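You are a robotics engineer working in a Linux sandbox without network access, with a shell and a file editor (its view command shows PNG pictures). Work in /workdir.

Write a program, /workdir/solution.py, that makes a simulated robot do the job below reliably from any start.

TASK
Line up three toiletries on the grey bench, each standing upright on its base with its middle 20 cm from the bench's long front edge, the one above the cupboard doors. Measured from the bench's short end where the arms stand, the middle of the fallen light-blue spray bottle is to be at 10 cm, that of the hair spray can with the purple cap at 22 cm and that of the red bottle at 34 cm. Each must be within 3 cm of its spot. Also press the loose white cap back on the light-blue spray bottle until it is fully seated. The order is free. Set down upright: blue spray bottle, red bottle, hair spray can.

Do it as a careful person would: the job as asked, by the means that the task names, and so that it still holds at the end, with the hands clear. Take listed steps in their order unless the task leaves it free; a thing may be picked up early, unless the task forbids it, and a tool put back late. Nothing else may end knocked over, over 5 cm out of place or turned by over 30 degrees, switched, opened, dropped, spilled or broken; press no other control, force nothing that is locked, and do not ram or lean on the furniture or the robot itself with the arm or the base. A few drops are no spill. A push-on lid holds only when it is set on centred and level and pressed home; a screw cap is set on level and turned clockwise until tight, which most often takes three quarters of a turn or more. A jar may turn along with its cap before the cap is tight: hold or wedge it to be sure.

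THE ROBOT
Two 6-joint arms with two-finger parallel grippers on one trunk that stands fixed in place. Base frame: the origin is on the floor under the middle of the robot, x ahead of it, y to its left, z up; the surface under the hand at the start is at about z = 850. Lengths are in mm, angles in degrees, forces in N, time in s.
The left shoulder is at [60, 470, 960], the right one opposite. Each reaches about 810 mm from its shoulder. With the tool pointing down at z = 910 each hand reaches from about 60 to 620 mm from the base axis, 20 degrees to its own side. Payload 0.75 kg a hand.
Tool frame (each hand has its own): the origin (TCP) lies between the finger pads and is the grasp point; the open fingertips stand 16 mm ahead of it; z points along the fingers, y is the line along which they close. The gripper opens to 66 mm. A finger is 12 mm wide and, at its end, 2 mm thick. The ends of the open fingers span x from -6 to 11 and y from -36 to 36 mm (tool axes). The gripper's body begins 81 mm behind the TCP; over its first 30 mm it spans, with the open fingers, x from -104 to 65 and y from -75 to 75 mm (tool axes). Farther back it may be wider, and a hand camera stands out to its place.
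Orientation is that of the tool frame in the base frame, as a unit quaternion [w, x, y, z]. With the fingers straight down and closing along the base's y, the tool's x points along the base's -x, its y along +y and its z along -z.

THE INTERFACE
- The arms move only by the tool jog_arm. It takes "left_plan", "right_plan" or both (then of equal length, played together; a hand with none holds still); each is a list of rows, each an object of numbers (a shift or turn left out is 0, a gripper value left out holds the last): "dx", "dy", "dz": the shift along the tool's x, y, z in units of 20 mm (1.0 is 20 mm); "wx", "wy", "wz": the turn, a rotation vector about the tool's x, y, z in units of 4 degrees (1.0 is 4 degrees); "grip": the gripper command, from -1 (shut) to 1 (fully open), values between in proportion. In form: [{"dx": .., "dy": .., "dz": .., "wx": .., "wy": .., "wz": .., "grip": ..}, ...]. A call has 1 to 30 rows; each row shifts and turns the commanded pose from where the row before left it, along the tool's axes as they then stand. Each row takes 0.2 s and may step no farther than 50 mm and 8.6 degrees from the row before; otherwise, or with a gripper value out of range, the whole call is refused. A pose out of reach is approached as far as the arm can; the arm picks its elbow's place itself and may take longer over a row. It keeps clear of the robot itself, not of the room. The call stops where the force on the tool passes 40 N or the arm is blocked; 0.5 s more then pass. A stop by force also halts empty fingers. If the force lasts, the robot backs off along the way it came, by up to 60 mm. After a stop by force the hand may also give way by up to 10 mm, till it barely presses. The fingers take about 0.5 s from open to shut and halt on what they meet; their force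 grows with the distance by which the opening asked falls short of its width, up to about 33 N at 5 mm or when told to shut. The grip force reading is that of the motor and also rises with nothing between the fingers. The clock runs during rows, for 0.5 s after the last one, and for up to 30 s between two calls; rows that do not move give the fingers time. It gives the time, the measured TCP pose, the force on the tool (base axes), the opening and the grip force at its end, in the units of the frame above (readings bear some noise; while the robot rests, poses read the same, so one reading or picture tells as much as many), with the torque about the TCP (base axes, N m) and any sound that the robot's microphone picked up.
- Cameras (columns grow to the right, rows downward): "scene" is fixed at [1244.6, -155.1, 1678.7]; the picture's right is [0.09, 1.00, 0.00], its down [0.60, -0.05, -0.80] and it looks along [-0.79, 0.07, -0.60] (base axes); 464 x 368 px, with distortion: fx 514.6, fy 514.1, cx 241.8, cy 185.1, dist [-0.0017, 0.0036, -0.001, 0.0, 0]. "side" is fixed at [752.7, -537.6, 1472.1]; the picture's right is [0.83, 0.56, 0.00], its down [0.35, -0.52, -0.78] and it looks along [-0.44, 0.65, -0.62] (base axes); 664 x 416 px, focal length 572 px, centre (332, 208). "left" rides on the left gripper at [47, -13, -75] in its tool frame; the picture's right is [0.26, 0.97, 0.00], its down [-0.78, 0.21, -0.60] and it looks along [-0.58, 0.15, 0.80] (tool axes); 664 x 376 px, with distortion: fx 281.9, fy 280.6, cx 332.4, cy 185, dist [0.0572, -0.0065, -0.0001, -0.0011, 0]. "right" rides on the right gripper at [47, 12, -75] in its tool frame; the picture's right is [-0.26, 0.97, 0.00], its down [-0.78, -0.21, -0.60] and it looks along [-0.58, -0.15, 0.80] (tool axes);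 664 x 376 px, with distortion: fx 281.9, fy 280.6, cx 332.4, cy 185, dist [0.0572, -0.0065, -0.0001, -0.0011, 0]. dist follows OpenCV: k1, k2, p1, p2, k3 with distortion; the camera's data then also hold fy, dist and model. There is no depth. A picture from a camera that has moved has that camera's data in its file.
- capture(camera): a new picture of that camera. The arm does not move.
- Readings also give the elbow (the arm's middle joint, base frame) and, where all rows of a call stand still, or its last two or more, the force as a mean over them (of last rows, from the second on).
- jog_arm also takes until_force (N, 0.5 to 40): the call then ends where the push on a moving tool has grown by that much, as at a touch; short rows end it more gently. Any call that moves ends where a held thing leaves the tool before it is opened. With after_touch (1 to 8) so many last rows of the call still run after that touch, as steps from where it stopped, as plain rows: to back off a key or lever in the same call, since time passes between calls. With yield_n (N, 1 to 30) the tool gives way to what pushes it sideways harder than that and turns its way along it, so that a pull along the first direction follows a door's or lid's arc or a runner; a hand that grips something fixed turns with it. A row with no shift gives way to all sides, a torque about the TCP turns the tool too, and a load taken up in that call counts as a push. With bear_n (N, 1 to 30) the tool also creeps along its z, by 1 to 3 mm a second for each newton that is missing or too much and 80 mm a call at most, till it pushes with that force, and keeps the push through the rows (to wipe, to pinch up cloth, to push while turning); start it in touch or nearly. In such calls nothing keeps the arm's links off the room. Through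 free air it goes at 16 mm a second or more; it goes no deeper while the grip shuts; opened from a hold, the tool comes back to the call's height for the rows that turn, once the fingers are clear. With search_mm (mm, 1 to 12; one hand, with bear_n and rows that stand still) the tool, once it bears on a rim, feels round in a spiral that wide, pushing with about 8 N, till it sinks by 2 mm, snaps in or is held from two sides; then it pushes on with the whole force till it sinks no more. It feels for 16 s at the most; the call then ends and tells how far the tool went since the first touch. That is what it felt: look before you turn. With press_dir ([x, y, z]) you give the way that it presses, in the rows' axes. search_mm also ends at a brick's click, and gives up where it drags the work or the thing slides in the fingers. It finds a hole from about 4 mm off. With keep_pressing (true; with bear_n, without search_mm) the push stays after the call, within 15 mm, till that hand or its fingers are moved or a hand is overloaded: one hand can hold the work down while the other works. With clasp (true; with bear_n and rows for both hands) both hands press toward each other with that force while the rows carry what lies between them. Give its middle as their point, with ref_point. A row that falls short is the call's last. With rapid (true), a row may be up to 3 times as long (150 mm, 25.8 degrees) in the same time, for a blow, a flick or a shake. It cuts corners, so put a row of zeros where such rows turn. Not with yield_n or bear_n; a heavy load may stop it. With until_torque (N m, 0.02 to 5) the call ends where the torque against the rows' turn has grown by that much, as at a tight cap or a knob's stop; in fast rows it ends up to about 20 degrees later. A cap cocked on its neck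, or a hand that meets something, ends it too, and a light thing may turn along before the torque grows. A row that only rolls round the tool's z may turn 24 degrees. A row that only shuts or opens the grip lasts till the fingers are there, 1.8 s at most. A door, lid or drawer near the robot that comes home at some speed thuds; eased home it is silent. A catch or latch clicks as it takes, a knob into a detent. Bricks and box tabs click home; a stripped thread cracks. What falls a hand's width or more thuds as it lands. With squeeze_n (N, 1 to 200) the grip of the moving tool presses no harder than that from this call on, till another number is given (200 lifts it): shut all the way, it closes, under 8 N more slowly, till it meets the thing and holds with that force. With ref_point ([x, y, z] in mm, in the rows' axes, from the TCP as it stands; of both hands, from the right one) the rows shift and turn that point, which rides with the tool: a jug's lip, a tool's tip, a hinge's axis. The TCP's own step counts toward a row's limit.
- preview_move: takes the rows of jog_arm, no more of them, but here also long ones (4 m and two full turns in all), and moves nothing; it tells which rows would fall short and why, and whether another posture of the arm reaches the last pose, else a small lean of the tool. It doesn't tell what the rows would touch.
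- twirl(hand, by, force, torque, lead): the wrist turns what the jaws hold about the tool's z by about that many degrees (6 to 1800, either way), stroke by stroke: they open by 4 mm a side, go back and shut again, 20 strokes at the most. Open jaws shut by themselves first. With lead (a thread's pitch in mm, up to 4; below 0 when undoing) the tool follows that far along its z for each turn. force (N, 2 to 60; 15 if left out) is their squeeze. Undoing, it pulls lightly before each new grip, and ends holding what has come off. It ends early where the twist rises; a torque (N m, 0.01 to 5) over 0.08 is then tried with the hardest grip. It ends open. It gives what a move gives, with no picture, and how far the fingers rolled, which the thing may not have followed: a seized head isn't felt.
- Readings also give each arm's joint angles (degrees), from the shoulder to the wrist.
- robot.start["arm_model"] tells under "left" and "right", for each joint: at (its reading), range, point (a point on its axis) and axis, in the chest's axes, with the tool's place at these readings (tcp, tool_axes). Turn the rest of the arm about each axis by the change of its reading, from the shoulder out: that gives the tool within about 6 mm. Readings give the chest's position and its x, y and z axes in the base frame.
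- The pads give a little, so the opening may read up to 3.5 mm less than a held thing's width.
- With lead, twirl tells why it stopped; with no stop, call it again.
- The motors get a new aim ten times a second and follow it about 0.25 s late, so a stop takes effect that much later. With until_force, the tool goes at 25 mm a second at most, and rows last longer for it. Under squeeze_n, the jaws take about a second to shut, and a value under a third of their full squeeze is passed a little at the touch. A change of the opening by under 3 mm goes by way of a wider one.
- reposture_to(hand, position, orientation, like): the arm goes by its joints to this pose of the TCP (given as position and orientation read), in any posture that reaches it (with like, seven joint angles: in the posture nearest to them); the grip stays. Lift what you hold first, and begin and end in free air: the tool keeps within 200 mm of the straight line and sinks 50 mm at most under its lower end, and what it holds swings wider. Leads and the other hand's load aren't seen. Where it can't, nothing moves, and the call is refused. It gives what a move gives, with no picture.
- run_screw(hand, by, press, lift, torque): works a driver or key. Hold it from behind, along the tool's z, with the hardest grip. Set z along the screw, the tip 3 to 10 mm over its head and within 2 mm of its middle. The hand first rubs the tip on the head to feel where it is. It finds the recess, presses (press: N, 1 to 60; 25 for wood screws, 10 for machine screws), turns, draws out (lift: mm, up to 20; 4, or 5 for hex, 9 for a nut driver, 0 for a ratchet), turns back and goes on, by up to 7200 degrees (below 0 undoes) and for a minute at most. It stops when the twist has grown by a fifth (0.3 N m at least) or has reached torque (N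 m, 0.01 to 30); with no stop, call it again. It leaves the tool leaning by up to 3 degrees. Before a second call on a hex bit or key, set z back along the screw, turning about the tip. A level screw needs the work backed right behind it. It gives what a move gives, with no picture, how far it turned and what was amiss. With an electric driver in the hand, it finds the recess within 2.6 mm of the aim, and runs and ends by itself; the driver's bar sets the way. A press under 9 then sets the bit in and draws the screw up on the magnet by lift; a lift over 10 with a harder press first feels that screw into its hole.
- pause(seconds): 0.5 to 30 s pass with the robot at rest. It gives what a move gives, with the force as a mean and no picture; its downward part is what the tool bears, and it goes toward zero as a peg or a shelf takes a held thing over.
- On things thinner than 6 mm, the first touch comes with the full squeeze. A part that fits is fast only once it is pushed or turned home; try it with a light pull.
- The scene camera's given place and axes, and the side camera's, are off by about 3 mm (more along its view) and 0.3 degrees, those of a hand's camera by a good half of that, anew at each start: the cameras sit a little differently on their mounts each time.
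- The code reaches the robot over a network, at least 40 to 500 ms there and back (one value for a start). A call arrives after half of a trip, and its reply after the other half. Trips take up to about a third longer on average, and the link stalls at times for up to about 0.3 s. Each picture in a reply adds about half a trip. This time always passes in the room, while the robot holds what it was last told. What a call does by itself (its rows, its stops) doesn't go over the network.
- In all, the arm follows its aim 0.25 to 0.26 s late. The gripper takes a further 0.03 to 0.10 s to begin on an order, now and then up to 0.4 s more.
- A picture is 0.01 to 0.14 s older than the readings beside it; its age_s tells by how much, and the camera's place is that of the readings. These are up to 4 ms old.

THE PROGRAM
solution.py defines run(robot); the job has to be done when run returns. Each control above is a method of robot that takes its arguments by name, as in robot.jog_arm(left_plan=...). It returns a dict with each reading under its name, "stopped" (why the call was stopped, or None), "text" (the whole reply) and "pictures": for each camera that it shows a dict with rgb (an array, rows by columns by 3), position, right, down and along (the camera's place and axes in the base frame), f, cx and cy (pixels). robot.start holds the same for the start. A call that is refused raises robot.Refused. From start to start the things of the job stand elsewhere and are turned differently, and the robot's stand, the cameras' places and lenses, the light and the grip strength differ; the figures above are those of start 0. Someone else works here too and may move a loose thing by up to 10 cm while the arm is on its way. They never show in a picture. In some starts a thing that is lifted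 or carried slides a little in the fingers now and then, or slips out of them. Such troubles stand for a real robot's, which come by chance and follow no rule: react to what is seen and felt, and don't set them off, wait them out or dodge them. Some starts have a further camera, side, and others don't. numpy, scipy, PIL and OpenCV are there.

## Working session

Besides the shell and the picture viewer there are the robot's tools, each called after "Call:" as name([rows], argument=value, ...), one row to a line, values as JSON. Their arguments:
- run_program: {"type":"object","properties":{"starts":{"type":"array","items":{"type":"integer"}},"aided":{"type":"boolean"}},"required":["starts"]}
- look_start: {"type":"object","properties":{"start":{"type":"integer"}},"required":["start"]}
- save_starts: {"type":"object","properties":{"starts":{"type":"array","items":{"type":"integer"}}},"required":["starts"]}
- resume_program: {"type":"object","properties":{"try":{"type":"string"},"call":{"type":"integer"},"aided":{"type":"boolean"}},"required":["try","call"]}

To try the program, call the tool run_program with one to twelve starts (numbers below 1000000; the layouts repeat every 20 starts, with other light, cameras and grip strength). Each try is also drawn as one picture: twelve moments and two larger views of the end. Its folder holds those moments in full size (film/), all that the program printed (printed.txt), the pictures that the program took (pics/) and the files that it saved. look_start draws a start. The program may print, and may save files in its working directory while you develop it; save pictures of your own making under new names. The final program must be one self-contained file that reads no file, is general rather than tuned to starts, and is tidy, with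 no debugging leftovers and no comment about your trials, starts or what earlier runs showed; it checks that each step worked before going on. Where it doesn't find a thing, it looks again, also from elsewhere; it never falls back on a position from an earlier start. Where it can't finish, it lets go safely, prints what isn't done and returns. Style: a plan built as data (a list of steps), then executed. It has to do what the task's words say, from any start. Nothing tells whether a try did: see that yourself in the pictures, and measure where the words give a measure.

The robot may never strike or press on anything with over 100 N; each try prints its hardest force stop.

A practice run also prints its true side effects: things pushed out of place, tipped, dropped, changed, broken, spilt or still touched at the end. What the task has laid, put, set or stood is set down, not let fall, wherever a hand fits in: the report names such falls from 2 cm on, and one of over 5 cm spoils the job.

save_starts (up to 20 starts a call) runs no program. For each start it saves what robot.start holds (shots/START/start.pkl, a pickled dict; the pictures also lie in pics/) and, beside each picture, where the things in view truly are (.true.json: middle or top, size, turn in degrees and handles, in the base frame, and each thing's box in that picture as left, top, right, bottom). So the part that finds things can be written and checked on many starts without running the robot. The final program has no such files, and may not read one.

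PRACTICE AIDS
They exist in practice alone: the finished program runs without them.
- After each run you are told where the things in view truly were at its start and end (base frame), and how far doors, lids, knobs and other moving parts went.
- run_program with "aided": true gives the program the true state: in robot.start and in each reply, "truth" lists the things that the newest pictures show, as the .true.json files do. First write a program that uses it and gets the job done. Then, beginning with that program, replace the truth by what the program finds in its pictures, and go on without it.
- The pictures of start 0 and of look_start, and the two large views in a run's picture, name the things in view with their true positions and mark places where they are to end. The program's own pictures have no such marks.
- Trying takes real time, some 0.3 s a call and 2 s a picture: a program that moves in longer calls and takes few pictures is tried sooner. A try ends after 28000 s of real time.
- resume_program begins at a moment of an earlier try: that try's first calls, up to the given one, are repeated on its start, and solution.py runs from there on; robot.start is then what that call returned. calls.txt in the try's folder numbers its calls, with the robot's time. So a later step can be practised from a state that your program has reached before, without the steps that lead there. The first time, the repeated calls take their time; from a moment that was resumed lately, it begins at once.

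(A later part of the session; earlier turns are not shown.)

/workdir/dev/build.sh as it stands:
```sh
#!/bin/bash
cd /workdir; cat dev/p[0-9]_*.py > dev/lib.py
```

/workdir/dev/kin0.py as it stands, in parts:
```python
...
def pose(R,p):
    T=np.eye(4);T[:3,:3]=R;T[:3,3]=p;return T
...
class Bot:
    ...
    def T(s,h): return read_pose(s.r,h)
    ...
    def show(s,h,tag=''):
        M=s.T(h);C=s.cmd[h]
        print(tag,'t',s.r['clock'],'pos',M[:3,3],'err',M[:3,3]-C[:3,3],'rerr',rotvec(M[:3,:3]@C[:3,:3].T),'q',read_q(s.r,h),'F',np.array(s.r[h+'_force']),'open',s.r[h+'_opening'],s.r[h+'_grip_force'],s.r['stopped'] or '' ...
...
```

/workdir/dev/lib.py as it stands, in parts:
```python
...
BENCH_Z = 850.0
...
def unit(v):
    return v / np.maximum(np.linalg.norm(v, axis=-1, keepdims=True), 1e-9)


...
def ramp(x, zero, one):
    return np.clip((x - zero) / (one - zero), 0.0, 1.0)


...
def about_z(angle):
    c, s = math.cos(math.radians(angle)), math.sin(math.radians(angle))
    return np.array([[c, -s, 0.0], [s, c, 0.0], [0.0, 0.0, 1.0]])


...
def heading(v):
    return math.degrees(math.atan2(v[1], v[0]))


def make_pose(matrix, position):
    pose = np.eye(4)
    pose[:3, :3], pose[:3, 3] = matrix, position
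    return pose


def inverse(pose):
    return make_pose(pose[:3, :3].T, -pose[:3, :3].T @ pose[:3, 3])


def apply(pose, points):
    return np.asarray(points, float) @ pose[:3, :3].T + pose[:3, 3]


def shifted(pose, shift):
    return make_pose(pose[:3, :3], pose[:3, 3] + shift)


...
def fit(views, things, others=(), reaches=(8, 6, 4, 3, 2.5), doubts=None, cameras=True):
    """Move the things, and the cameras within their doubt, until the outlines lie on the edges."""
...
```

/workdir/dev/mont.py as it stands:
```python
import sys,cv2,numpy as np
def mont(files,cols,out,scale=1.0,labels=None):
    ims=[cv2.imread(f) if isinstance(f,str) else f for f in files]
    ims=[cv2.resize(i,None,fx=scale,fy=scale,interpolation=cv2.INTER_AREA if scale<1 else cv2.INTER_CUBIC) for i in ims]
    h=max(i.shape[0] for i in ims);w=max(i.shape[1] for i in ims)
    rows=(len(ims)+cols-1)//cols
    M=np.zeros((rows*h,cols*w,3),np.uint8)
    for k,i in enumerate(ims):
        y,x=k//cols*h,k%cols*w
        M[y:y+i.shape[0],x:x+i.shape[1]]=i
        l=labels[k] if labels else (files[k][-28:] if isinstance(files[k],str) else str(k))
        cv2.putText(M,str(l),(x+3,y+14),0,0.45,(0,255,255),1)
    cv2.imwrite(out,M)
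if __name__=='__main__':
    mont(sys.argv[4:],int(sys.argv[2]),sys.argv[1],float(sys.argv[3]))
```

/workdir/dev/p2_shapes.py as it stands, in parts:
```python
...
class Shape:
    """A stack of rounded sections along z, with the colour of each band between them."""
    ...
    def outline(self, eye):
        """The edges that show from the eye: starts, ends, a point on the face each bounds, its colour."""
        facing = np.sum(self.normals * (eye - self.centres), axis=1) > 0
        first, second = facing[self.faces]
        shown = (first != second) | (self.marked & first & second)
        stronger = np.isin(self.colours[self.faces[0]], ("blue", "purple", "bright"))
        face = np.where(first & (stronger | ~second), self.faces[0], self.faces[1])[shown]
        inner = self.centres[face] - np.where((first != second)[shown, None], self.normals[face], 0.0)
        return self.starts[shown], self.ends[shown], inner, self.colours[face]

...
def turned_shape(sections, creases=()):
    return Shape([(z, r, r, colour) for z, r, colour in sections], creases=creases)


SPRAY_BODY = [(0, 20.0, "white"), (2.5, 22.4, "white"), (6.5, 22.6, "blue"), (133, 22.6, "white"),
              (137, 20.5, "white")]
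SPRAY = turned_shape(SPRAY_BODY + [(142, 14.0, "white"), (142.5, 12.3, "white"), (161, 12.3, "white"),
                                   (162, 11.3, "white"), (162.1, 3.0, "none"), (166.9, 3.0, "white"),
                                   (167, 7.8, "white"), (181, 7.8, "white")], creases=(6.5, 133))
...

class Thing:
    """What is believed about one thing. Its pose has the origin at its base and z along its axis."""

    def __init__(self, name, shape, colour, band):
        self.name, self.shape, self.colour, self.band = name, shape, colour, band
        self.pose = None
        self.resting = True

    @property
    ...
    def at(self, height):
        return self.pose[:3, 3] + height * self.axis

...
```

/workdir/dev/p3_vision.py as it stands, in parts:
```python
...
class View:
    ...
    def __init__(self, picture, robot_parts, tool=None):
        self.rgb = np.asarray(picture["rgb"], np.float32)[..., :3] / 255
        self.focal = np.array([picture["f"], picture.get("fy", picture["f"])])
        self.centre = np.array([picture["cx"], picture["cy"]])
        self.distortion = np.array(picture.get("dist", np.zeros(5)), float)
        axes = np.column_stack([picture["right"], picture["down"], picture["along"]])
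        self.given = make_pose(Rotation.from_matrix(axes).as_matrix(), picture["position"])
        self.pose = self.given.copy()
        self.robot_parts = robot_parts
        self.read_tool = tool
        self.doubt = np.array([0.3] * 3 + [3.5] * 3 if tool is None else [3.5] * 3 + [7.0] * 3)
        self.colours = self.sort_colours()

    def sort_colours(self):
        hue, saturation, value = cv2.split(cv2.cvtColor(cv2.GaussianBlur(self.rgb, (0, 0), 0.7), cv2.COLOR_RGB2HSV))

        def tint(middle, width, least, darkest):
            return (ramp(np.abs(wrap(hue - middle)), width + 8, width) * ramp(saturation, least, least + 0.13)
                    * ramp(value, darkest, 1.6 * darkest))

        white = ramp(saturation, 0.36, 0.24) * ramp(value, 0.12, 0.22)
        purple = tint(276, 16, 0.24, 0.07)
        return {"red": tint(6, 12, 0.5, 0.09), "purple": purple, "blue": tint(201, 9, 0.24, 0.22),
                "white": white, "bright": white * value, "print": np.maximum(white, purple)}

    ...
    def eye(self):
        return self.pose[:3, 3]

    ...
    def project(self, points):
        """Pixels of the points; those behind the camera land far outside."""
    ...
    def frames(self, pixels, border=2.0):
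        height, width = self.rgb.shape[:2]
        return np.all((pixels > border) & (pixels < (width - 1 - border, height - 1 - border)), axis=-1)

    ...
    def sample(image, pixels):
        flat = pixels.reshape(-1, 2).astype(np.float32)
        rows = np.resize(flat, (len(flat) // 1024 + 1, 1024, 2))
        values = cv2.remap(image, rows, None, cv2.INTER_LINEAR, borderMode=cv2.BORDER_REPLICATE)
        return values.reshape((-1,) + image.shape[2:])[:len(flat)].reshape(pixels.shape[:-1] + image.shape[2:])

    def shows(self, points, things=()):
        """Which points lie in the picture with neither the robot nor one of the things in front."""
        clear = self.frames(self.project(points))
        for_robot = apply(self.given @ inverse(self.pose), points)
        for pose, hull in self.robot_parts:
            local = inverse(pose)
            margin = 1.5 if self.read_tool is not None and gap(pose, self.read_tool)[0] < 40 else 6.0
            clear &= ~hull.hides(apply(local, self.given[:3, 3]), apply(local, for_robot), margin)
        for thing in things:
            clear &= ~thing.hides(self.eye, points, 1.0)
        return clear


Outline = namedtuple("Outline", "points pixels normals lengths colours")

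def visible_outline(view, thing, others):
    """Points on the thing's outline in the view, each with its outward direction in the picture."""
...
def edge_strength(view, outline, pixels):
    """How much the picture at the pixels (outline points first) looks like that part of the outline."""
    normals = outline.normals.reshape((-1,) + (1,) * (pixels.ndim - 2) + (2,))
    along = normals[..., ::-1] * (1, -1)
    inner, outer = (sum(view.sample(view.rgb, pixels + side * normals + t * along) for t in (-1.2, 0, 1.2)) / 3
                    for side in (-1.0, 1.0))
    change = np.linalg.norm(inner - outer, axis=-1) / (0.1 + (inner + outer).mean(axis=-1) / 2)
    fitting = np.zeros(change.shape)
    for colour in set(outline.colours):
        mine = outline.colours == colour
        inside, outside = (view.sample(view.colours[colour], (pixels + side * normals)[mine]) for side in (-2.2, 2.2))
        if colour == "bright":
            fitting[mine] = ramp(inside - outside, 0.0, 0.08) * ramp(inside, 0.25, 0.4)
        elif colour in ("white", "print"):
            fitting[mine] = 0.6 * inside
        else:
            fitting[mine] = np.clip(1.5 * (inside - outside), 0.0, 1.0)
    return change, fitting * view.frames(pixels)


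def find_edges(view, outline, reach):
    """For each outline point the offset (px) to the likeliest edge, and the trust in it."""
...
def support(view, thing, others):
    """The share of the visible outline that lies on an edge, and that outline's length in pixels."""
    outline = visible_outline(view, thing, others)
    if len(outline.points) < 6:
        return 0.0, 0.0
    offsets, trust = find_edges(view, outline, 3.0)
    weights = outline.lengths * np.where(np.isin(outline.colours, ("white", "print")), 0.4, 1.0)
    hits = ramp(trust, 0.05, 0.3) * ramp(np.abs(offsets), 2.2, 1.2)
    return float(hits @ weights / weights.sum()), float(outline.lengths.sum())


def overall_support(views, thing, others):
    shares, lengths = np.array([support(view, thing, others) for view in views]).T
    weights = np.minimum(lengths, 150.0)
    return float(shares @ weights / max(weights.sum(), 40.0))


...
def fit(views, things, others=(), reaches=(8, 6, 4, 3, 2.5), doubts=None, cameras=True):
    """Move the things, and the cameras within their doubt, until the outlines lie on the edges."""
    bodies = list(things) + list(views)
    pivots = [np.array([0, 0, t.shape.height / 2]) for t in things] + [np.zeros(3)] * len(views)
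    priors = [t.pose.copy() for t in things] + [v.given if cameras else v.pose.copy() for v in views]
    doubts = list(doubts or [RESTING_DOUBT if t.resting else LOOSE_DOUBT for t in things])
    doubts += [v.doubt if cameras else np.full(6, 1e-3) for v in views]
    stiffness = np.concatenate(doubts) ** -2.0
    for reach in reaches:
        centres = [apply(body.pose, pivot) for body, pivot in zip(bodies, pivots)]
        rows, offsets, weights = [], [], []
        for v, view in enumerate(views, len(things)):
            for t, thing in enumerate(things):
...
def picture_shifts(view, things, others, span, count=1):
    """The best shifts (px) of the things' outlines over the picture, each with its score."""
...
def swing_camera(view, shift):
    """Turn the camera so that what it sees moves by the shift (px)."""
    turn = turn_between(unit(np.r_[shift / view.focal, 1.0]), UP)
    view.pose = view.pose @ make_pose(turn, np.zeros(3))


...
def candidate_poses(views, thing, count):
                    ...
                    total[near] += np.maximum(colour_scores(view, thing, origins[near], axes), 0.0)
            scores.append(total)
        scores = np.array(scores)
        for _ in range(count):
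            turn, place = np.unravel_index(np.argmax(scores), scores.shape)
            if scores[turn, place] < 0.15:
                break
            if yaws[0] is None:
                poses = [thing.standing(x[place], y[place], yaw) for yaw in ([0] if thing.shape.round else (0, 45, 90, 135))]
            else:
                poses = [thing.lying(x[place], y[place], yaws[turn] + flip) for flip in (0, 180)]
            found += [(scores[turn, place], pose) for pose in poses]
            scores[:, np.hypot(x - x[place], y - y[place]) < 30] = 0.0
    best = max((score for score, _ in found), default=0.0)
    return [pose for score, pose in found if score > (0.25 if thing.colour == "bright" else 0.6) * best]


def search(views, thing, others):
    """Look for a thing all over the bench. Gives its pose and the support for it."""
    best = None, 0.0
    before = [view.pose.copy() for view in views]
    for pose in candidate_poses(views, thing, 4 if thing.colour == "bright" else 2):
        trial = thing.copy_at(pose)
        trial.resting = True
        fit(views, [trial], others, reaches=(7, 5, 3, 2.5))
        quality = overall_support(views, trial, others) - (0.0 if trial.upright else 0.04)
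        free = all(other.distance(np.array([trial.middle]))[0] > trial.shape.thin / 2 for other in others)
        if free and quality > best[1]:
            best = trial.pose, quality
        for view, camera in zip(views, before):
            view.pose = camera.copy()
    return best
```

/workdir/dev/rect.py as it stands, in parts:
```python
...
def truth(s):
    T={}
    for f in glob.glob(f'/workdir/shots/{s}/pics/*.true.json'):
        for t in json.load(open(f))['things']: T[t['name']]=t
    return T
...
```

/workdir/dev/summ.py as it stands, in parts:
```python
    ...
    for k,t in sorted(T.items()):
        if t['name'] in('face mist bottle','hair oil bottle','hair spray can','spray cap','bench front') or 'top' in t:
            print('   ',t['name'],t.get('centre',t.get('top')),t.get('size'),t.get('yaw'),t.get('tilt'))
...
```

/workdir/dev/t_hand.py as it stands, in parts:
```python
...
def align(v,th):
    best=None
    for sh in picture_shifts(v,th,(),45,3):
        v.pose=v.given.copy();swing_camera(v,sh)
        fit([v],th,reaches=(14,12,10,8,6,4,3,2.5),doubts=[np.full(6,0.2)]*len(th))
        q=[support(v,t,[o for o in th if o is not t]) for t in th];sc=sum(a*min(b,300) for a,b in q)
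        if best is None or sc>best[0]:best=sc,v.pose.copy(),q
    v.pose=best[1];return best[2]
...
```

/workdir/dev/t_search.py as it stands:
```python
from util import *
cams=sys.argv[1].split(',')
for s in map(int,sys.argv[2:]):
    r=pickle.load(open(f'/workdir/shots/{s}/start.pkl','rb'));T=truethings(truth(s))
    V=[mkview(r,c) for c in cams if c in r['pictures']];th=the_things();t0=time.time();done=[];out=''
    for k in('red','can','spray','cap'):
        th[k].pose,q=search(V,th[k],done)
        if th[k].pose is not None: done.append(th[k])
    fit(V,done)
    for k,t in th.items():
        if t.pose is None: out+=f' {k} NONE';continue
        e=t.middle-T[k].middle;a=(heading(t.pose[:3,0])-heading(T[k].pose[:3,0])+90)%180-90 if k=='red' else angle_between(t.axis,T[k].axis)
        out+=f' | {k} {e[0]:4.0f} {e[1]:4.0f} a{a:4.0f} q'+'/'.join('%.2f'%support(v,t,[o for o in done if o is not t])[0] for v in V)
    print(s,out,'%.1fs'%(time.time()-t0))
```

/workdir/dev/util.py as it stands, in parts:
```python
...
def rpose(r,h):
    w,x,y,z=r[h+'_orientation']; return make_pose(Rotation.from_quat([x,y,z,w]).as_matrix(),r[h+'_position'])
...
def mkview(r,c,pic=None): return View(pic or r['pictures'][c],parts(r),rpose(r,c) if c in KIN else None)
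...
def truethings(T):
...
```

View /workdir/pics/m.png

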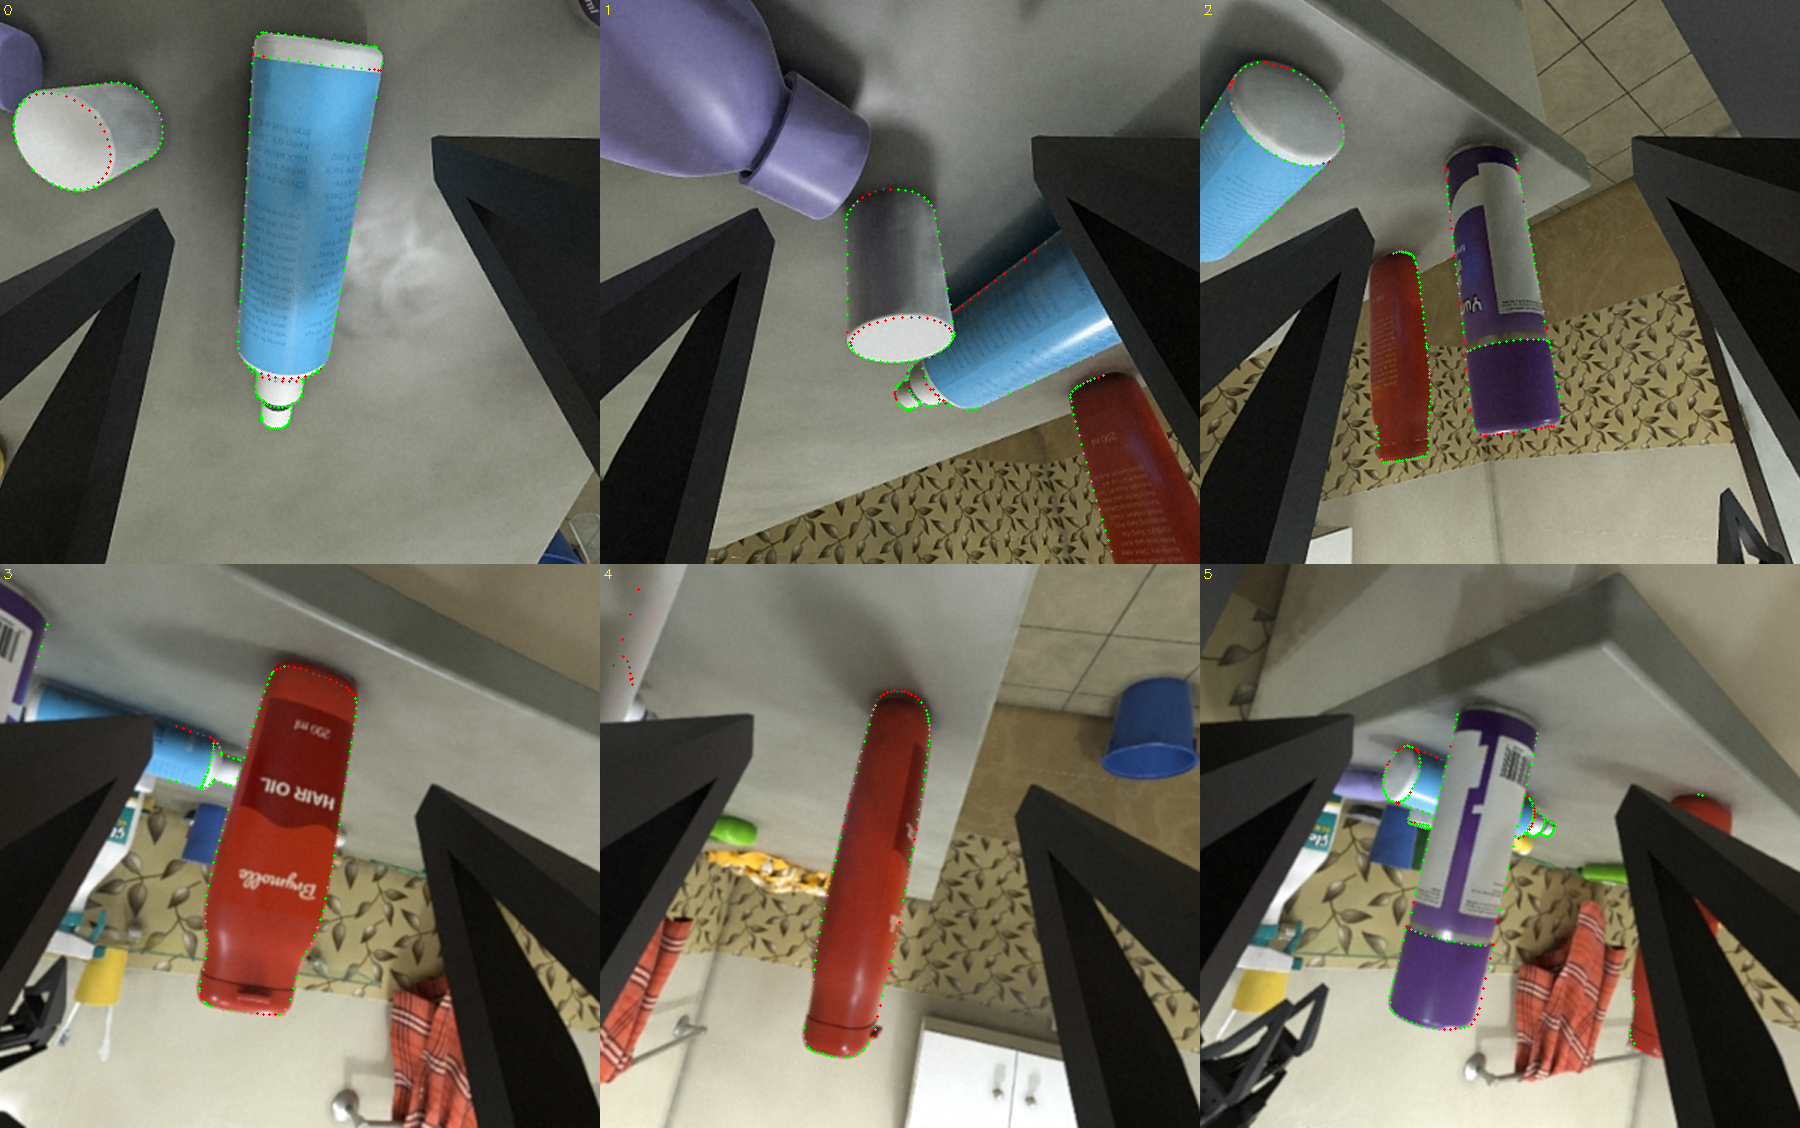

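```bash
cd /workdir; export OMP_NUM_THREADS=1; cat > dev/t_resid.py <<'E'
from util import *
from collections import defaultdict
A=defaultdict(list)
def add(v,th,tag):
    for k,t in th.items():
        if t.pose is None: continue
        o=visible_outline(v,t,[x for x in th.values() if x is not t and x.pose is not None])
        if len(o.points)<20: continue
        off,tr=find_edges(v,o,3.5);L=apply(inverse(t.pose),o.points)
        mm=off*((o.points-v.eye)@v.pose[:3,2])/v.focal[0]
        ax=unit(v.project(o.points+t.axis)-o.pixels);e=np.sum(ax*o.normals,1)
        for l,m,w,ee in zip(L,mm,tr,e):
            if w<0.15:continue
            kind='end%+d'%np.sign(ee) if abs(ee)>0.8 else 'side' if abs(ee)<0.5 else None
            if kind is None: continue
            if k=='red' and kind=='side': kind+='W' if abs(l[0])/np.interp(l[2],t.shape.levels,t.shape.wide)>0.93 else 'D' if abs(l[1])/np.interp(l[2],t.shape.levels,t.shape.deep)>0.93 else 'C'
            A[k,kind,tag,int(l[2]//20*20) if 'side' in kind else int(round(l[2]))].append(m)
for s in range(20):
    r=pickle.load(open(f'/workdir/shots/{s}/start.pkl','rb'))
    for c in('scene','side'):
        v=mkview(r,c);th=truethings(truth(s));fit([v],list(th.values()),doubts=[np.array([.02,.02,.3,.4,.4,.3])]*4);add(v,th,'far')
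from t_hand import align
D=pickle.load(open('/workdir/runs/003_start0/data.pkl','rb'))
for i,(c,r) in enumerate(D['pics']):
    if i not in(1,2,3,4,7,8,9,10,11,12,13,14):continue
    v0=mkview(D['log'][0],c,r['pictures'][c])
    L=min(D['log'],key=lambda l:np.linalg.norm(apply(rpose(l,c),(47,12 if c=='right' else -13,-75))-v0.given[:3,3]))
    v=mkview(L,c,r['pictures'][c]);T=truth(0);T.update({t['name']:t for t in (r['truth']['things'] if isinstance(r['truth'],dict) else r['truth'])})
    th=truethings(T);align(v,list(th.values()));fit([v],list(th.values()),doubts=[np.array([.02,.02,.3,.5,.5,.3])]*4);add(v,th,'near')
last=None
for k in sorted(A):
    if len(A[k])<(25 if k[2]=='far' else 5):continue
    if k[:3]!=last: print('\n',*k[:3],end=': ');last=k[:3]
    print('%d:%.1f'%(k[3],np.median(A[k])),end=' ')
E
python3 dev/t_resid.py
```

```text
 can end+1 far: 164:-0.3 
 can end+1 near: 164:-0.7 166:-1.4 
 can end-1 far: 123:-0.3 
 can end-1 near: 123:0.0 
 can side far: 0:-1.5 20:-0.3 40:0.0 60:0.1 80:0.3 100:-0.3 120:-0.0 140:-0.2 160:-0.3 
 can side near: 0:-0.6 20:-0.2 40:-0.2 60:-0.0 80:0.0 100:-0.2 120:-0.7 140:-0.8 
 cap end+1 far: 48:0.1 49:0.0 
 cap end+1 near: 48:-0.1 49:-0.0 
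 cap end-1 far: 0:-0.4 49:1.4 
 cap end-1 near: 0:-0.1 49:1.0 
 cap side far: 0:0.2 20:0.2 40:0.5 
 cap side near: 0:-0.1 20:-0.0 40:0.3 
 red end+1 far: 172:0.1 176:0.4 
 red end+1 near: 176:0.1 
 red end-1 far: 0:1.8 3:1.1 
 red end-1 near: 0:0.2 2:0.2 3:-1.7 
 red sideC far: 0:0.1 20:0.1 40:-0.2 60:-0.3 80:-0.3 100:-0.0 120:0.4 140:-0.0 160:0.1 
 red sideC near: 0:0.4 20:0.0 40:-0.0 60:-0.1 80:-0.1 100:0.1 120:0.3 140:-0.1 160:0.0 
 red sideD far: 0:-0.3 20:-1.0 80:-0.6 120:0.5 140:0.5 160:0.4 
 red sideD near: 0:-0.3 120:0.3 160:-0.5 
 red sideW far: 0:-1.2 20:-1.2 40:-1.5 60:-1.3 80:-1.2 100:-1.1 120:-0.5 140:-0.4 160:0.1 
 red sideW near: 0:-0.0 20:-0.2 40:-0.4 60:-0.3 80:-0.2 100:0.1 120:0.3 140:0.1 160:0.8 
 spray end+1 far: 133:-1.5 137:-0.5 142:-0.7 161:1.4 162:-0.6 181:-0.3 
 spray end+1 near: 133:-0.7 137:-0.4 142:-0.4 161:-0.2 162:-0.3 181:0.1 
 spray end-1 far: 0:-0.1 2:0.2 3:5.5 6:-0.7 7:-0.6 167:-1.4 
 spray end-1 near: 0:0.0 6:-0.7 7:-0.2 142:0.2 143:0.5 
 spray side far: 0:0.5 20:0.4 40:0.5 60:0.5 80:0.6 100:0.5 120:0.0 140:0.1 160:-0.1 180:-0.2 
 spray side near: 0:0.4 20:0.1 40:-0.0 60:-0.0 80:0.0 100:0.0 120:-0.1 140:-0.1 160:-0.1 180:-0.3 
```

```bash
cd /workdir; export OMP_NUM_THREADS=1; python3 - <<'E'
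import re
s=open('dev/p2_shapes.py').read()
a=s.index('SPRAY_BODY =');b=s.index('class Thing')
s=s[:a]+'''SPRAY = turned_shape([(0, 20.0, "white"), (2.5, 22.5, "white"), (7, 22.6, "blue"), (132.3, 22.6, "white"),
                      (136.6, 20.5, "white"), (141.6, 14.0, "white"), (142, 12.2, "white"), (161, 12.2, "white"),
                      (161.8, 11.3, "none"), (162, 3.0, "none"), (166.8, 3.0, "none"), (167, 7.6, "white"),
                      (181, 7.6, "white")], creases=(7, 132.3))
CAP = turned_shape([(0, 16.3, "white"), (49, 16.4, "bright")], creases=(49,))
CAN = turned_shape([(0, 22.0, "none"), (3, 23.0, "purple"), (12, 23.2, "print"), (108, 23.2, "purple"),
                    (118, 23.2, "none"), (123, 23.4, "purple"), (160, 23.2, "purple"),
                    (163.7, 21.8, "purple"), (165.2, 18.5, "purple")], creases=(123,))
RED = Shape([(0, 22.5, 11.5, "red"), (3, 24.7, 13.8, "red"), (10, 25.7, 15.0, "red"), (30, 26.8, 15.7, "red"),
             (60, 28.5, 16.3, "red"), (100, 30.7, 16.9, "red"), (124, 30.8, 17.2, "red"), (137, 28.8, 16.9, "red"),
             (150, 24.5, 15.7, "red"), (160, 23.8, 15.3, "red"), (172, 23.5, 15.2, "red"),
             (176, 21.3, 13.4, "gloss")], power=2.9, creases=(176,))


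'''+s[b:]
s=s.replace('("blue", "purple", "bright"))','("blue", "purple"))')
open('dev/p2_shapes.py','w').write(s)
s=open('dev/p3_vision.py').read()
s=s.replace('''        return {"red": tint(6, 12, 0.5, 0.09), "purple": purple, "blue": tint(201, 9, 0.24, 0.22),
                "white": white, "bright": white * value, "print": np.maximum(white, purple)}''','''        red = tint(6, 12, 0.5, 0.09)
        return {"red": red, "purple": purple, "blue": tint(201, 9, 0.24, 0.22), "white": white,
                "bright": white * value, "print": np.maximum(white, purple),
                "gloss": np.maximum(red, ramp(value, 0.55, 0.7))}''')
s=s.replace('elif colour in ("white", "print"):','elif colour in PALE:').replace('np.isin(outline.colours, ("white", "print"))','np.isin(outline.colours, PALE)')
s=s.replace('Outline = namedtuple','PALE = ("white", "print", "gloss")\nOutline = namedtuple')
s=s.replace("hits = ramp(trust, 0.05, 0.3) * ramp(np.abs(offsets), 2.2, 1.2)","hits = ramp(trust, 0.05, 0.4) * np.exp(-(offsets / view.tolerance) ** 2)")
s=s.replace("        self.colours = self.sort_colours()","        self.tolerance = 1.2 if tool is None else 2.0\n        self.colours = self.sort_colours()")
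s=s.replace("(0, 45, 90, 135)","range(0, 180, 30)").replace("reaches=(7, 5, 3, 2.5))","reaches=(7, 5, 4, 3, 2.5, 2.5))")
s=s.replace('''        quality = overall_support(views, trial, others) - (0.0 if trial.upright else 0.04)
''','''        quality = overall_support(views, trial, others) - (0.0 if trial.upright else 0.04)
        quality -= 0.2 * missing_neck(views, trial, others)
''')
s=s.replace('''def search(views''','''def missing_neck(views, thing, others):
    """For the spray bottle: 1 where the pictures show nothing white at its neck, 0 where they do."""
    if thing.shape is not SPRAY:
        return 0.0
    neck = np.array([thing.at(height) for height in (148, 156, 174)])
    contrasts = []
    for view in views:
        across = 24.0 * unit(np.cross(neck - view.eye, thing.axis))
        middle, left, right = (view.sample(view.colours["bright"], view.project(neck + s * across)) for s in (0, 1, -1))
        contrasts += list((middle - np.minimum(left, right))[view.shows(neck, others)])
    return float(ramp(np.median(contrasts), 0.15, 0.03)) if contrasts else 0.5


def search(views''')
open('dev/p3_vision.py','w').write(s)
E
dev/build.sh
cat > dev/t.py <<'E'
from util import *
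np.set_printoptions(precision=0)
for s in range(0,20):
    r=pickle.load(open(f'/workdir/shots/{s}/start.pkl','rb'));T=truth(s);x0,y0=T['bench front']['top'][0]-780,T['bench front']['top'][1]+128
    for c in('scene','side'):
        v=mkview(r,c);th=list(truethings(T).values());fit([v],th,doubts=[np.array([.02,.02,.3,.4,.4,.3])]*4);out=''
        for o,al,ou in[((x0,y0,850),(1,0,0),(0,1,0)),((x0,y0,850),(0,-1,0),(-1,0,0))]:
            a=np.arange(20,400,5.);b=np.arange(-60,61,2.)
            P=np.array(o)+a[:,None,None]*al+b[:,None]*ou
            C=v.sample(v.rgb,v.project(P));ok=v.shows(P[:,30],th)
            d=np.linalg.norm(C[:,:-4]+C[:,1:-3]-C[:,3:-1]-C[:,4:],axis=-1)/2/(C[:,:-4].mean(-1)+0.05)
            m=np.median(d[ok],0)*100;pk=[(int(b[i+2]),int(m[i])) for i in range(1,len(m)-1) if m[i]>=m[i-1] and m[i]>m[i+1] and m[i]>5]
            out+=' | n%d bg%.0f %s'%(ok.sum(),m[:20].max(),pk[:4])
        print(s,c,out.replace(', ',','))
E
python3 dev/t.py &  python3 dev/t_search.py scene,side $(seq 0 19) | awk -F'|' '{print $1,substr($2,7,16),$4}' > /tmp/a.txt;  python3 dev/t_search.py scene $(seq 0 19) | awk -F'|' '{print substr($2,7,16),$4}' > /tmp/b.txt; wait; paste /tmp/a.txt /tmp/b.txt
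```

```text
0 scene  | n59 bg5 [(-8,7),(-2,45)] | n65 bg5 [(-2,88)]
0 side  | n62 bg2 [(-2,44)] | n61 bg11 [(-50,10),(-42,5),(-2,81),(12,35)]
1 scene  | n76 bg31 [(-42,5),(-30,31),(-6,8),(2,88)] | n66 bg10 [(-32,9),(-2,80),(10,7)]
1 side  | n54 bg7 [(-30,5),(-20,7),(-16,5),(-6,22)] | n65 bg5 [(-2,93),(6,45)]
2 scene  | n48 bg5 [(0,65),(8,63)] | n63 bg6 [(-32,5),(-2,111),(32,5),(40,5)]
2 side  | n76 bg7 [(-54,6),(-48,6),(-6,9),(0,67)] | n58 bg5 [(-28,5),(-22,5),(-14,11),(-4,85)]
3 scene  | n44 bg4 [(-2,42)] | n76 bg6 [(-52,6),(-36,5),(-2,67),(14,89)]
3 side  | n18 bg30 [(-30,22),(-24,19),(-20,30),(-4,23)] | n66 bg11 [(-52,8),(-38,5),(-2,93),(8,9)]
4 scene  | n55 bg4 [(-2,50),(10,31),(18,38),(38,5)] | n65 bg5 [(-2,99),(14,7),(22,7),(30,7)]
4 side  | n76 bg4 [(-6,14),(0,46),(8,77),(18,12)] | n64 bg5 [(-10,10),(-2,110),(6,22),(20,9)]
5 scene  | n50 bg5 [(-2,49),(20,43),(28,61)] | n74 bg6 [(-50,6),(-2,59),(12,5),(18,6)]
5 side  | n76 bg12 [(-50,11),(2,60),(22,5)] | n54 bg5 [(-36,5),(-2,66),(10,12),(18,5)]
6 scene  | n52 bg2 [(0,29)] | n48 bg7 [(-52,5),(-48,7),(-2,47),(16,5)]
6 side  | n0 bgnan [] | n76 bg8 [(-52,7),(-48,7),(-2,78),(10,5)]
7 scene  | n49 bg3 [(-4,26),(24,30),(30,44)] | n76 bg6 [(-52,6),(-2,73),(14,95),(30,6)]
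7 side  | n76 bg4 [(2,50),(18,62)] | n62 bg6 [(-50,5),(-44,6),(-40,6),(-2,62)]
8 scene  | n60 bg4 [(-2,42)] | n65 bg7 [(-54,6),(-44,6),(-40,6),(-4,66)]
8 side  | n53 bg6 [(-54,5),(-50,5),(-40,5),(-2,57)] | n65 bg7 [(-50,5),(-34,5),(-30,6),(-26,6)]
9 scene  | n74 bg6 [(-46,6),(-6,10),(2,70),(14,5)] | n65 bg5 [(-2,102),(6,14),(14,8),(28,7)]
9 side  | n76 bg3 [(-6,10),(2,53),(22,44)] | n58 bg8 [(-48,6),(-40,6),(-2,55),(6,8)]
10 scene  | n50 bg4 [(-4,35)] | n45 bg7 [(-50,6),(-2,115),(14,15),(20,21)]
10 side  | n68 bg10 [(-54,10),(-50,9),(-42,8),(-34,8)] | n72 bg9 [(-46,8),(-2,64),(6,9),(16,8)]
11 scene  | n51 bg4 [(-2,32),(44,41),(50,50)] | n40 bg4 [(-2,33),(34,6),(50,93)]
11 side  | n32 bg31 [(-54,9),(-50,9),(-38,9),(-20,31)] | n69 bg7 [(-46,7),(-2,31),(14,9),(18,8)]
12 scene  | n76 bg3 [(-6,8),(0,51),(12,54)] | n60 bg12 [(-52,12),(-40,6),(-2,60),(6,6)]
12 side  | n76 bg5 [(-2,54),(34,60),(40,106)] | n65 bg5 [(-10,10),(-2,114),(28,5)]
13 scene  | n30 bg5 [(-46,5),(-6,8),(4,101),(16,32)] | n64 bg8 [(-54,7),(-48,7),(-2,23),(6,6)]
13 side  | n76 bg3 [(-2,23)] | n51 bg8 [(-54,5),(-48,8),(-44,7),(-2,68)]
14 scene  | n56 bg3 [(0,48),(48,48),(54,60)] | n64 bg6 [(-52,5),(-48,6),(-42,5),(-2,90)]
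14 side  | n55 bg3 [(-2,31)] | n64 bg6 [(-54,5),(-50,6),(-42,5),(-2,88)]
15 scene  | n52 bg4 [(-2,28),(44,52),(50,69)] | n76 bg7 [(-52,7),(-2,65),(8,6),(16,5)]
15 side  | n76 bg4 [(-6,14),(0,54),(14,81)] | n38 bg21 [(-50,14),(-44,14),(-40,20),(0,72)]
16 scene  | n76 bg3 [(-6,6),(0,46),(12,50)] | n48 bg7 [(-50,6),(-2,43),(6,6),(14,5)]
16 side  | n63 bg4 [(-2,31)] | n62 bg7 [(-50,7),(-44,6),(-38,5),(-2,70)]
17 scene  | n71 bg4 [(-2,45)] | n59 bg7 [(-50,5),(-44,6),(-38,7),(0,83)]
17 side  | n71 bg3 [(-6,13),(0,40),(8,79),(16,9)] | n60 bg8 [(-44,7),(0,84),(22,9),(30,9)]
18 scene  | n54 bg4 [(-2,45)] | n70 bg6 [(-54,6),(-2,70),(14,96)]
18 side  | n76 bg2 [(0,76)] | n65 bg5 [(-28,5),(-10,12),(-4,108),(4,29)]
19 scene  | n76 bg2 [(-8,6),(0,59)] | n66 bg5 [(-2,85),(6,27)]
19 side  | n76 bg3 [(-6,18),(0,52),(10,98),(36,6)] | n65 bg7 [(-44,6),(-12,6),(-2,56),(14,85)]
0      -2    3 a   0  red   -2    4 a  -5 q0.61/0.89 	   -5    3 a   0  red   -3    6 a -10 q0.66 
1     -43    1 a 180  red   -0    1 a  19 q0.78/0.66 	  -47    7 a 180  red   -1    7 a  29 q0.81 
2      -1   -0 a   0  red   -1    1 a  -3 q0.66/0.93 	   -1   -1 a   0  red   -2    0 a -14 q0.70 
3       2   -3 a   0  red    2   -3 a   0 q0.77/0.68 	    4   -2 a   0  red    5   -1 a  -1 q0.78 
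4       0    1 a   0  red    1    0 a   2 q0.83/0.85 	    2   -1 a   0  red    4   -2 a   3 q0.84 
5      -0   -5 a   0  red    1   -5 a   1 q0.89/0.74 	    2   -7 a   0  red    3   -7 a   1 q0.89 
6       2   -2 a   0  red    2   -2 a  -3 q0.81/0.78 	   -1    1 a   0  red   -1    1 a  -2 q0.80 
7      -6   -1 a   0  red   -4   -1 a  -1 q0.64/0.84 	   -8   -3 a   0  red   -8   -0 a  23 q0.83 
8      -4   -1 a   0  red   -3   -0 a   1 q0.90/0.81 	   -5    1 a   0  red   -3    1 a   1 q0.90 
9      -4   -0 a   0  red   -2    0 a   2 q0.81/0.84 	  -52   -1 a 180  red   -4    0 a   8 q0.85 
10      -4    3 a   0  red   -3    3 a   6 q0.89/0.84 	   -4    6 a   1  red   -2    6 a   4 q0.89 
11      -2    0 a   0  red   -2    2 a   5 q0.72/0.75 	   -6    2 a   0  red   -5    3 a  12 q0.75 
12      -1   -2 a   0  red    0   -2 a  -2 q0.82/0.79 	   -1  -11 a   0  red   -1   -9 a   9 q0.86 
13      -3   -1 a   0  red   -2    0 a  -2 q0.66/0.67 	   -1   -2 a   1  red   -1   -1 a  -3 q0.69 
14       2    5 a   0  red   -0    7 a -29 q0.80/0.81 	    2    6 a   0  red   -1    9 a -29 q0.80 
15      -0    1 a   0  red   -0    1 a   1 q0.72/0.70 	   -7   -0 a   0  red   -7    1 a  23 q0.70 
16      -2   -3 a   0  red   -0   -2 a  -5 q0.79/0.66 	   -4   -9 a   0  red   -2   -7 a  -1 q0.82 
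17       4    0 a   0  red    5   -0 a  -1 q0.69/0.70 	   10   -0 a   0  red    9   -1 a -24 q0.79 
18       5    2 a   0  red    4    3 a  -7 q0.68/0.67 	    6    5 a   0  red    6    5 a  -9 q0.69 
19     -42    1 a 180  red    3    1 a  26 q0.78/0.82 	    5    1 a   0  red    5    1 a  26 q0.78 
numpy/_core/fromnumeric.py:3860: RuntimeWarning: Mean of empty slice.
  return _methods._mean(a, axis=axis, dtype=dtype,
numpy/_core/_methods.py:136: RuntimeWarning: invalid value encountered in divide
  ret = um.true_divide(
```

```bash
cd /workdir; export OMP_NUM_THREADS=1; python3 - <<'E'
s=open('dev/p3_vision.py').read()
a=s.index('def missing_neck');b=s.index('def search(views')
s=s[:a]+'''def wrong_end(views, thing, others):
    """For the spray bottle: toward 1 where the white neck shows beyond its base, 0 where at its top."""
    if thing.shape is not SPRAY:
        return 0.0
    contrast = []
    for heights in ((150, 158, 174), (-12, -20, -34)):
        neck = np.array([thing.at(height) for height in heights])
        found = []
        for view in views:
            across = 24.0 * unit(np.cross(neck - view.eye, thing.axis))
            middle, left, right = (view.sample(view.colours["bright"], view.project(neck + s * across))
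                                   for s in (0, 1, -1))
            found += list((middle - np.maximum(left, right))[view.shows(neck, [thing, *others], skin=14.0)])
        contrast.append(np.mean(found) if found else 0.05)
    return float(ramp(contrast[0] - contrast[1], 0.15, -0.15))


'''+s[b:]
s=s.replace("0.2 * missing_neck(","0.25 * wrong_end(")
s=s.replace('''    def shows(self, points, things=()):
        """Which points lie in the picture with neither the robot nor one of the things in front."""
        clear = self.frames(self.project(points))
''','''    def shows(self, points, things=(), skin=0.0):
        """Which points lie in the picture with neither the robot nor one of the things in front."""
        clear = self.frames(self.project(points))
        points = points + skin * unit(self.eye - points)
''')
s=s.replace("        self.pose = self.given.copy()\n","        self.expected = self.given.copy()\n        self.pose = self.given.copy()\n")
s=s.replace("v.given if cameras else","v.expected if cameras else")
s+='''def follow_in_hand_view(view, things, others=()):
    """Settle a hand camera's true pose on things whose places are about known; the first one counts most."""
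    poses = [thing.pose.copy() for thing in things]
    doubts = [np.array([0.02, 0.02, 0.1 if t.shape.round and t.upright else 4.0, 2.5, 2.5, 0.5]) for t in things]
    view.pose = view.expected.copy()
    span = 12.0 + 10.0 * view.doubt[0]
    starts = list(picture_shifts(view, things[:1], [*things[1:], *others], span, 2)) + [np.zeros(2)]
    if len(things) > 1:
        starts += list(picture_shifts(view, things, others, span))
    best = -1.0, view.expected.copy(), poses
    for shift in starts:
        view.pose = view.expected.copy()
        swing_camera(view, shift)
        for thing, pose in zip(things, poses):
            thing.pose = pose.copy()
        fit([view], things, others, reaches=(14, 10, 8, 6, 4, 3, 2.5), doubts=doubts)
        found = [support(view, t, [o for o in (*things, *others) if o is not t]) for t in things]
        score = sum(share * min(length, 250.0) * (1.0 if i else 3.0) for i, (share, length) in enumerate(found))
        if score > best[0]:
            best = score, view.pose.copy(), [thing.pose.copy() for thing in things]
    view.pose = best[1]
    for thing, pose in zip(things, best[2]):
        thing.pose = pose


def follow_held(views, thing, others, doubt, span):
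    """Refine the pose of a held thing, with the cameras taken as they stand."""
    start, best = thing.pose.copy(), (-1.0, thing.pose.copy())
    starts = [np.zeros(3)]
    for view in views:
        scale = np.linalg.norm(thing.middle - view.eye) / view.focal[0]
        starts += [view.pose[:3, :2] @ shift * scale for shift in picture_shifts(view, [thing], others, span / scale)]
    for shift in starts:
        thing.pose = shifted(start, shift)
        near = views[0].read_tool is not None
        fit(views, [thing], others, reaches=(16, 12, 9, 6, 4, 3, 3) if near else (6, 5, 4, 3, 2.5),
            doubts=[doubt], cameras=False)
        quality = overall_support(views, thing, others)
        if quality > best[0]:
            best = quality, thing.pose.copy()
    thing.pose = best[1]
    return best[0]


# ---------------------------------------------------------------- the bench

def first_edge(view, things, origin, outward, along, stretch):
    """Going outward from origin over the bench's plane, the first long straight edge: (distance, slant)."""
    lengthwise, across = np.arange(*stretch, 6.0), np.arange(-20.0, 380.0, 2.0)
    points = origin + lengthwise[:, None, None] * along + across[:, None] * outward
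    colours = view.sample(view.rgb, view.project(points))
    shown = view.shows(points[:, ::4].reshape(-1, 3), things).reshape(len(lengthwise), -1)
    shown = cv2.erode(np.repeat(shown, 4, axis=1).astype(np.uint8), np.ones((1, 7))) > 0
    change = np.linalg.norm(np.roll(colours, 2, axis=1) - np.roll(colours, -2, axis=1), axis=-1)
    change = np.where(shown, change / (np.roll(colours, 2, axis=1).mean(axis=-1) + 0.05), np.nan)
    best = None
    for slant in np.arange(-5.0, 5.1, 1.0):
        offsets = np.round(lengthwise * math.tan(math.radians(slant)) / 2).astype(int)
        lined = np.sort([np.roll(row, -offset) for row, offset in zip(change, offsets)], axis=0)
        counts = np.isfinite(lined).sum(axis=0)
        profile = np.where(counts >= 22, lined[(0.35 * counts).astype(int), np.arange(len(across))], 0.0)
        strong = np.flatnonzero(profile[15:-20] > 0.15) + 15
        if len(strong):
            peak = strong[0] + np.argmax(profile[strong[0]:strong[0] + 5])
            merit = profile[peak] * math.exp(-across[peak] / 6.0)
            if best is None or merit > best[0]:
                best = merit, across[peak] + 1.0, slant
    return best and best[1:]


class Bench:
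    """The bench top: its front corner at the arms' end, and the other things that lie on it."""

    WORK_DEPTH = 470.0
    CELL = 4.0
    CLUTTER_HEIGHT = 35.0

    def __init__(self, corner, yaw):
        self.pose = make_pose(about_z(yaw) @ np.diag([1.0, -1.0, 1.0]), (*corner, BENCH_Z))
        self.clutter_distance = np.full((1, 1), 1e3)

    def spot(self, from_end, from_front):
        return apply(self.pose, (from_end, from_front, 0.0))

    def measure(self, points):
        """Distances from the short end and from the front edge, and the height above the top."""
        return apply(inverse(self.pose), points)

    def find_clutter(self, views, things):
        """Mark the coloured patches in the working strip that belong to none of the known things."""
        ends, fronts = np.meshgrid(np.arange(0, 640, self.CELL), np.arange(0, self.WORK_DEPTH, self.CELL), indexing="ij")
        points = apply(self.pose, np.stack([ends, fronts, np.full(ends.shape, 15.0)], axis=-1)).reshape(-1, 3)
        seen, plain = np.zeros(len(points), bool), np.zeros(len(points), bool)
        for view in views:
            shown = view.shows(points, things)
            if shown.sum() < 500:
                continue
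            colours = view.sample(cv2.GaussianBlur(view.rgb, (0, 0), 1.0), view.project(points))
            tints = colours / (colours.sum(axis=1, keepdims=True) + 0.02)
            seen |= shown
            plain |= shown & (np.linalg.norm(tints - np.median(tints[shown], axis=0), axis=1) < 0.06)
        taken = seen & ~plain & (fronts.ravel() > 25) & (ends.ravel() > 20)
        for thing in things:
            taken &= thing.distance(points) > 6.0
        taken = cv2.morphologyEx(taken.reshape(ends.shape).astype(np.uint8), cv2.MORPH_OPEN, np.ones((4, 4)))
        self.clutter_distance = np.minimum(cv2.distanceTransform(1 - taken, cv2.DIST_L2, 5) * self.CELL, 1e3)

    def distance(self, points):
        """How far the points keep from the clutter and from the back of the bench, where tall things stand."""
        end, front, height = self.measure(points).T
        rows, columns = self.clutter_distance.shape
        beside = self.clutter_distance[np.clip(end / self.CELL, 0, rows - 1).astype(int),
                                       np.clip(front / self.CELL, 0, columns - 1).astype(int)]
        clutter = np.hypot(beside, np.maximum(height - self.CLUTTER_HEIGHT, 0.0)) + 4.0
        back = np.maximum(np.maximum(self.WORK_DEPTH + 20.0 - front, -20.0 - end), height - 280.0)
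        return np.minimum(clutter, back)


def find_bench(views, things):
    """The bench from its front edge and its short end, or None if they don't show."""
    origin = np.append(np.mean([thing.middle[:2] for thing in things], axis=0), BENCH_Z)
    x, y = np.eye(3)[:2]
    fronts = [edge for edge in (first_edge(v, things, origin, y, x, (-80, 320)) for v in views) if edge]
    if not fronts:
        return None
    fronts = np.array([edge for edge in fronts if edge[0] > np.median(fronts, axis=0)[0] - 8])
    front, yaw = np.median(fronts, axis=0)
    ends = [edge for edge in (first_edge(v, things, origin, -x, y, (front - 380, front - 10)) for v in views) if edge]
    if not ends:
        return None
    ends = np.array([edge for edge in ends if edge[0] > np.median(ends, axis=0)[0] - 8])
    yaw = (yaw + np.median(ends[:, 1])) / 2
    return Bench((origin + about_z(yaw) @ (-np.median(ends[:, 0]), front, 0.0))[:2], yaw)


'''
open('dev/p3_vision.py','w').write(s)
E
dev/build.sh; cat > dev/t_bench.py <<'E'
from util import *
for s in map(int,sys.argv[1:]):
    r=pickle.load(open(f'/workdir/shots/{s}/start.pkl','rb'));T=truth(s);x0,y0=T['bench front']['top'][0]-780,T['bench front']['top'][1]+128
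    out='';t0=time.time()
    for c in('scene','side'):
        if c not in r['pictures']:continue
        v=mkview(r,c);th=list(truethings(T).values());fit([v],th,doubts=[np.array([.02,.02,.3,.4,.4,.3])]*4)
        B=find_bench([v],th)
        if B is None: out+=' | none';continue
        B.find_clutter([v],th)
        out+=' | %s yaw %.1f clutter %d gel %.0f'%(B.measure(np.array([x0+220,y0-200,850.]))[:2]-(220,200),heading(B.pose[:3,0]),(B.clutter_distance==0).sum(),B.distance(np.array([T['hair gel bottle']['centre']]))[0])
    print(s,out,'%.1f'%(time.time()-t0))
E
python3 dev/t_bench.py $(seq 0 19) & python3 dev/t_search.py scene $(seq 0 19) | awk -F'|' '{print substr($2,19,4)}' | tr '\n' ' ';python3 dev/t_search.py side $(seq 0 19) | awk -F'|' '{print substr($2,19,4)}' | tr '\n' ' '; wait
```

```text
0  | [-3.4 -8. ] yaw 0.0 clutter 848 gel 4 | [-3.  -8.8] yaw -0.5 clutter 397 gel 4 0.8
1  | [-15.4 -20. ] yaw 0.0 clutter 1447 gel 4 | [1.9 1.5] yaw -2.0 clutter 764 gel 4 0.7
2  | [-4.6 -7.6] yaw 0.5 clutter 436 gel 4 | [-9.9 -1.7] yaw -1.0 clutter 1269 gel 4 0.7
3  | [-85.3  -2.1] yaw 1.5 clutter 0 gel 122 | none 0.5
4  | [-5.2 -3.1] yaw -1.0 clutter 453 gel 4 | [-1.6  1.4] yaw -0.5 clutter 1054 gel 4 0.7
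5  | [-70.3  -3.3] yaw 2.5 clutter 308 gel 32 | [-5.8 -2. ] yaw 2.0 clutter 1515 gel 4 0.7
6  | [-89.5  -2.8] yaw 2.5 clutter 0 gel 125 | none 0.4
7  | [-88.9  -4.3] yaw 0.0 clutter 0 gel 120 | [-5.4 -3.4] yaw -1.5 clutter 1454 gel 4 0.7
8  | [-91.4  -2.6] yaw -1.5 clutter 0 gel 115 | [ -4.4 -11.1] yaw 0.5 clutter 881 gel 4 0.7
9  | [-0.4  1.8] yaw 0.0 clutter 896 gel 4 | [-5.  -3.3] yaw 1.0 clutter 1458 gel 4 0.7
10  | [ -6.9 -11.8] yaw 0.5 clutter 344 gel 4 | [-4.5 -4.3] yaw 2.0 clutter 1314 gel 4 0.7
11  | [-5.4 -8.7] yaw 2.5 clutter 231 gel 4 | none 0.5
12  | [-1.2 -2.7] yaw 1.5 clutter 1259 gel 4 | [-2.5 -1.7] yaw 0.5 clutter 838 gel 4 0.7
13  | [32.9 -0.2] yaw 0.0 clutter 775 gel 4 | [-1.4 -1.4] yaw 0.5 clutter 636 gel 4 0.7
14  | [-7.  -7.5] yaw 0.5 clutter 404 gel 4 | [-2.6 -4.3] yaw 0.0 clutter 781 gel 4 0.6
15  | [-3.1 -1.9] yaw 0.5 clutter 360 gel 4 | [-81.1  -2.3] yaw -1.5 clutter 1337 gel 115 0.7
16  | [-2.6 -0.3] yaw 0.5 clutter 1313 gel 4 | [-2.4 -5. ] yaw 0.0 clutter 376 gel 4 0.7
17  | [-92.7  -6.1] yaw -2.0 clutter 326 gel 117 | [-1.8  2.2] yaw 1.0 clutter 1048 gel 4 0.7
18  | [-100.6   -4.1] yaw 2.0 clutter 0 gel 125 | [-3.9 -4. ] yaw 0.0 clutter 892 gel 4 0.7
19  | [-3.6 -1.2] yaw -1.0 clutter 854 gel 4 | [-2.6 -2.8] yaw 1.0 clutter 1478 gel 4 0.7
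   0    0    0    0    0    0    0    0    0    0    1    0    0    1    0    0    0    0    0    0    0    0    0    0    0    0    1    0    0    0    0    0    0    0    0    0    0  159    0    0 /workdir/dev/lib.py:765: RuntimeWarning: overflow encountered in multiply
  self.clutter_distance = np.minimum(cv2.distanceTransform(1 - taken, cv2.DIST_L2, 5) * self.CELL, 1e3)
```

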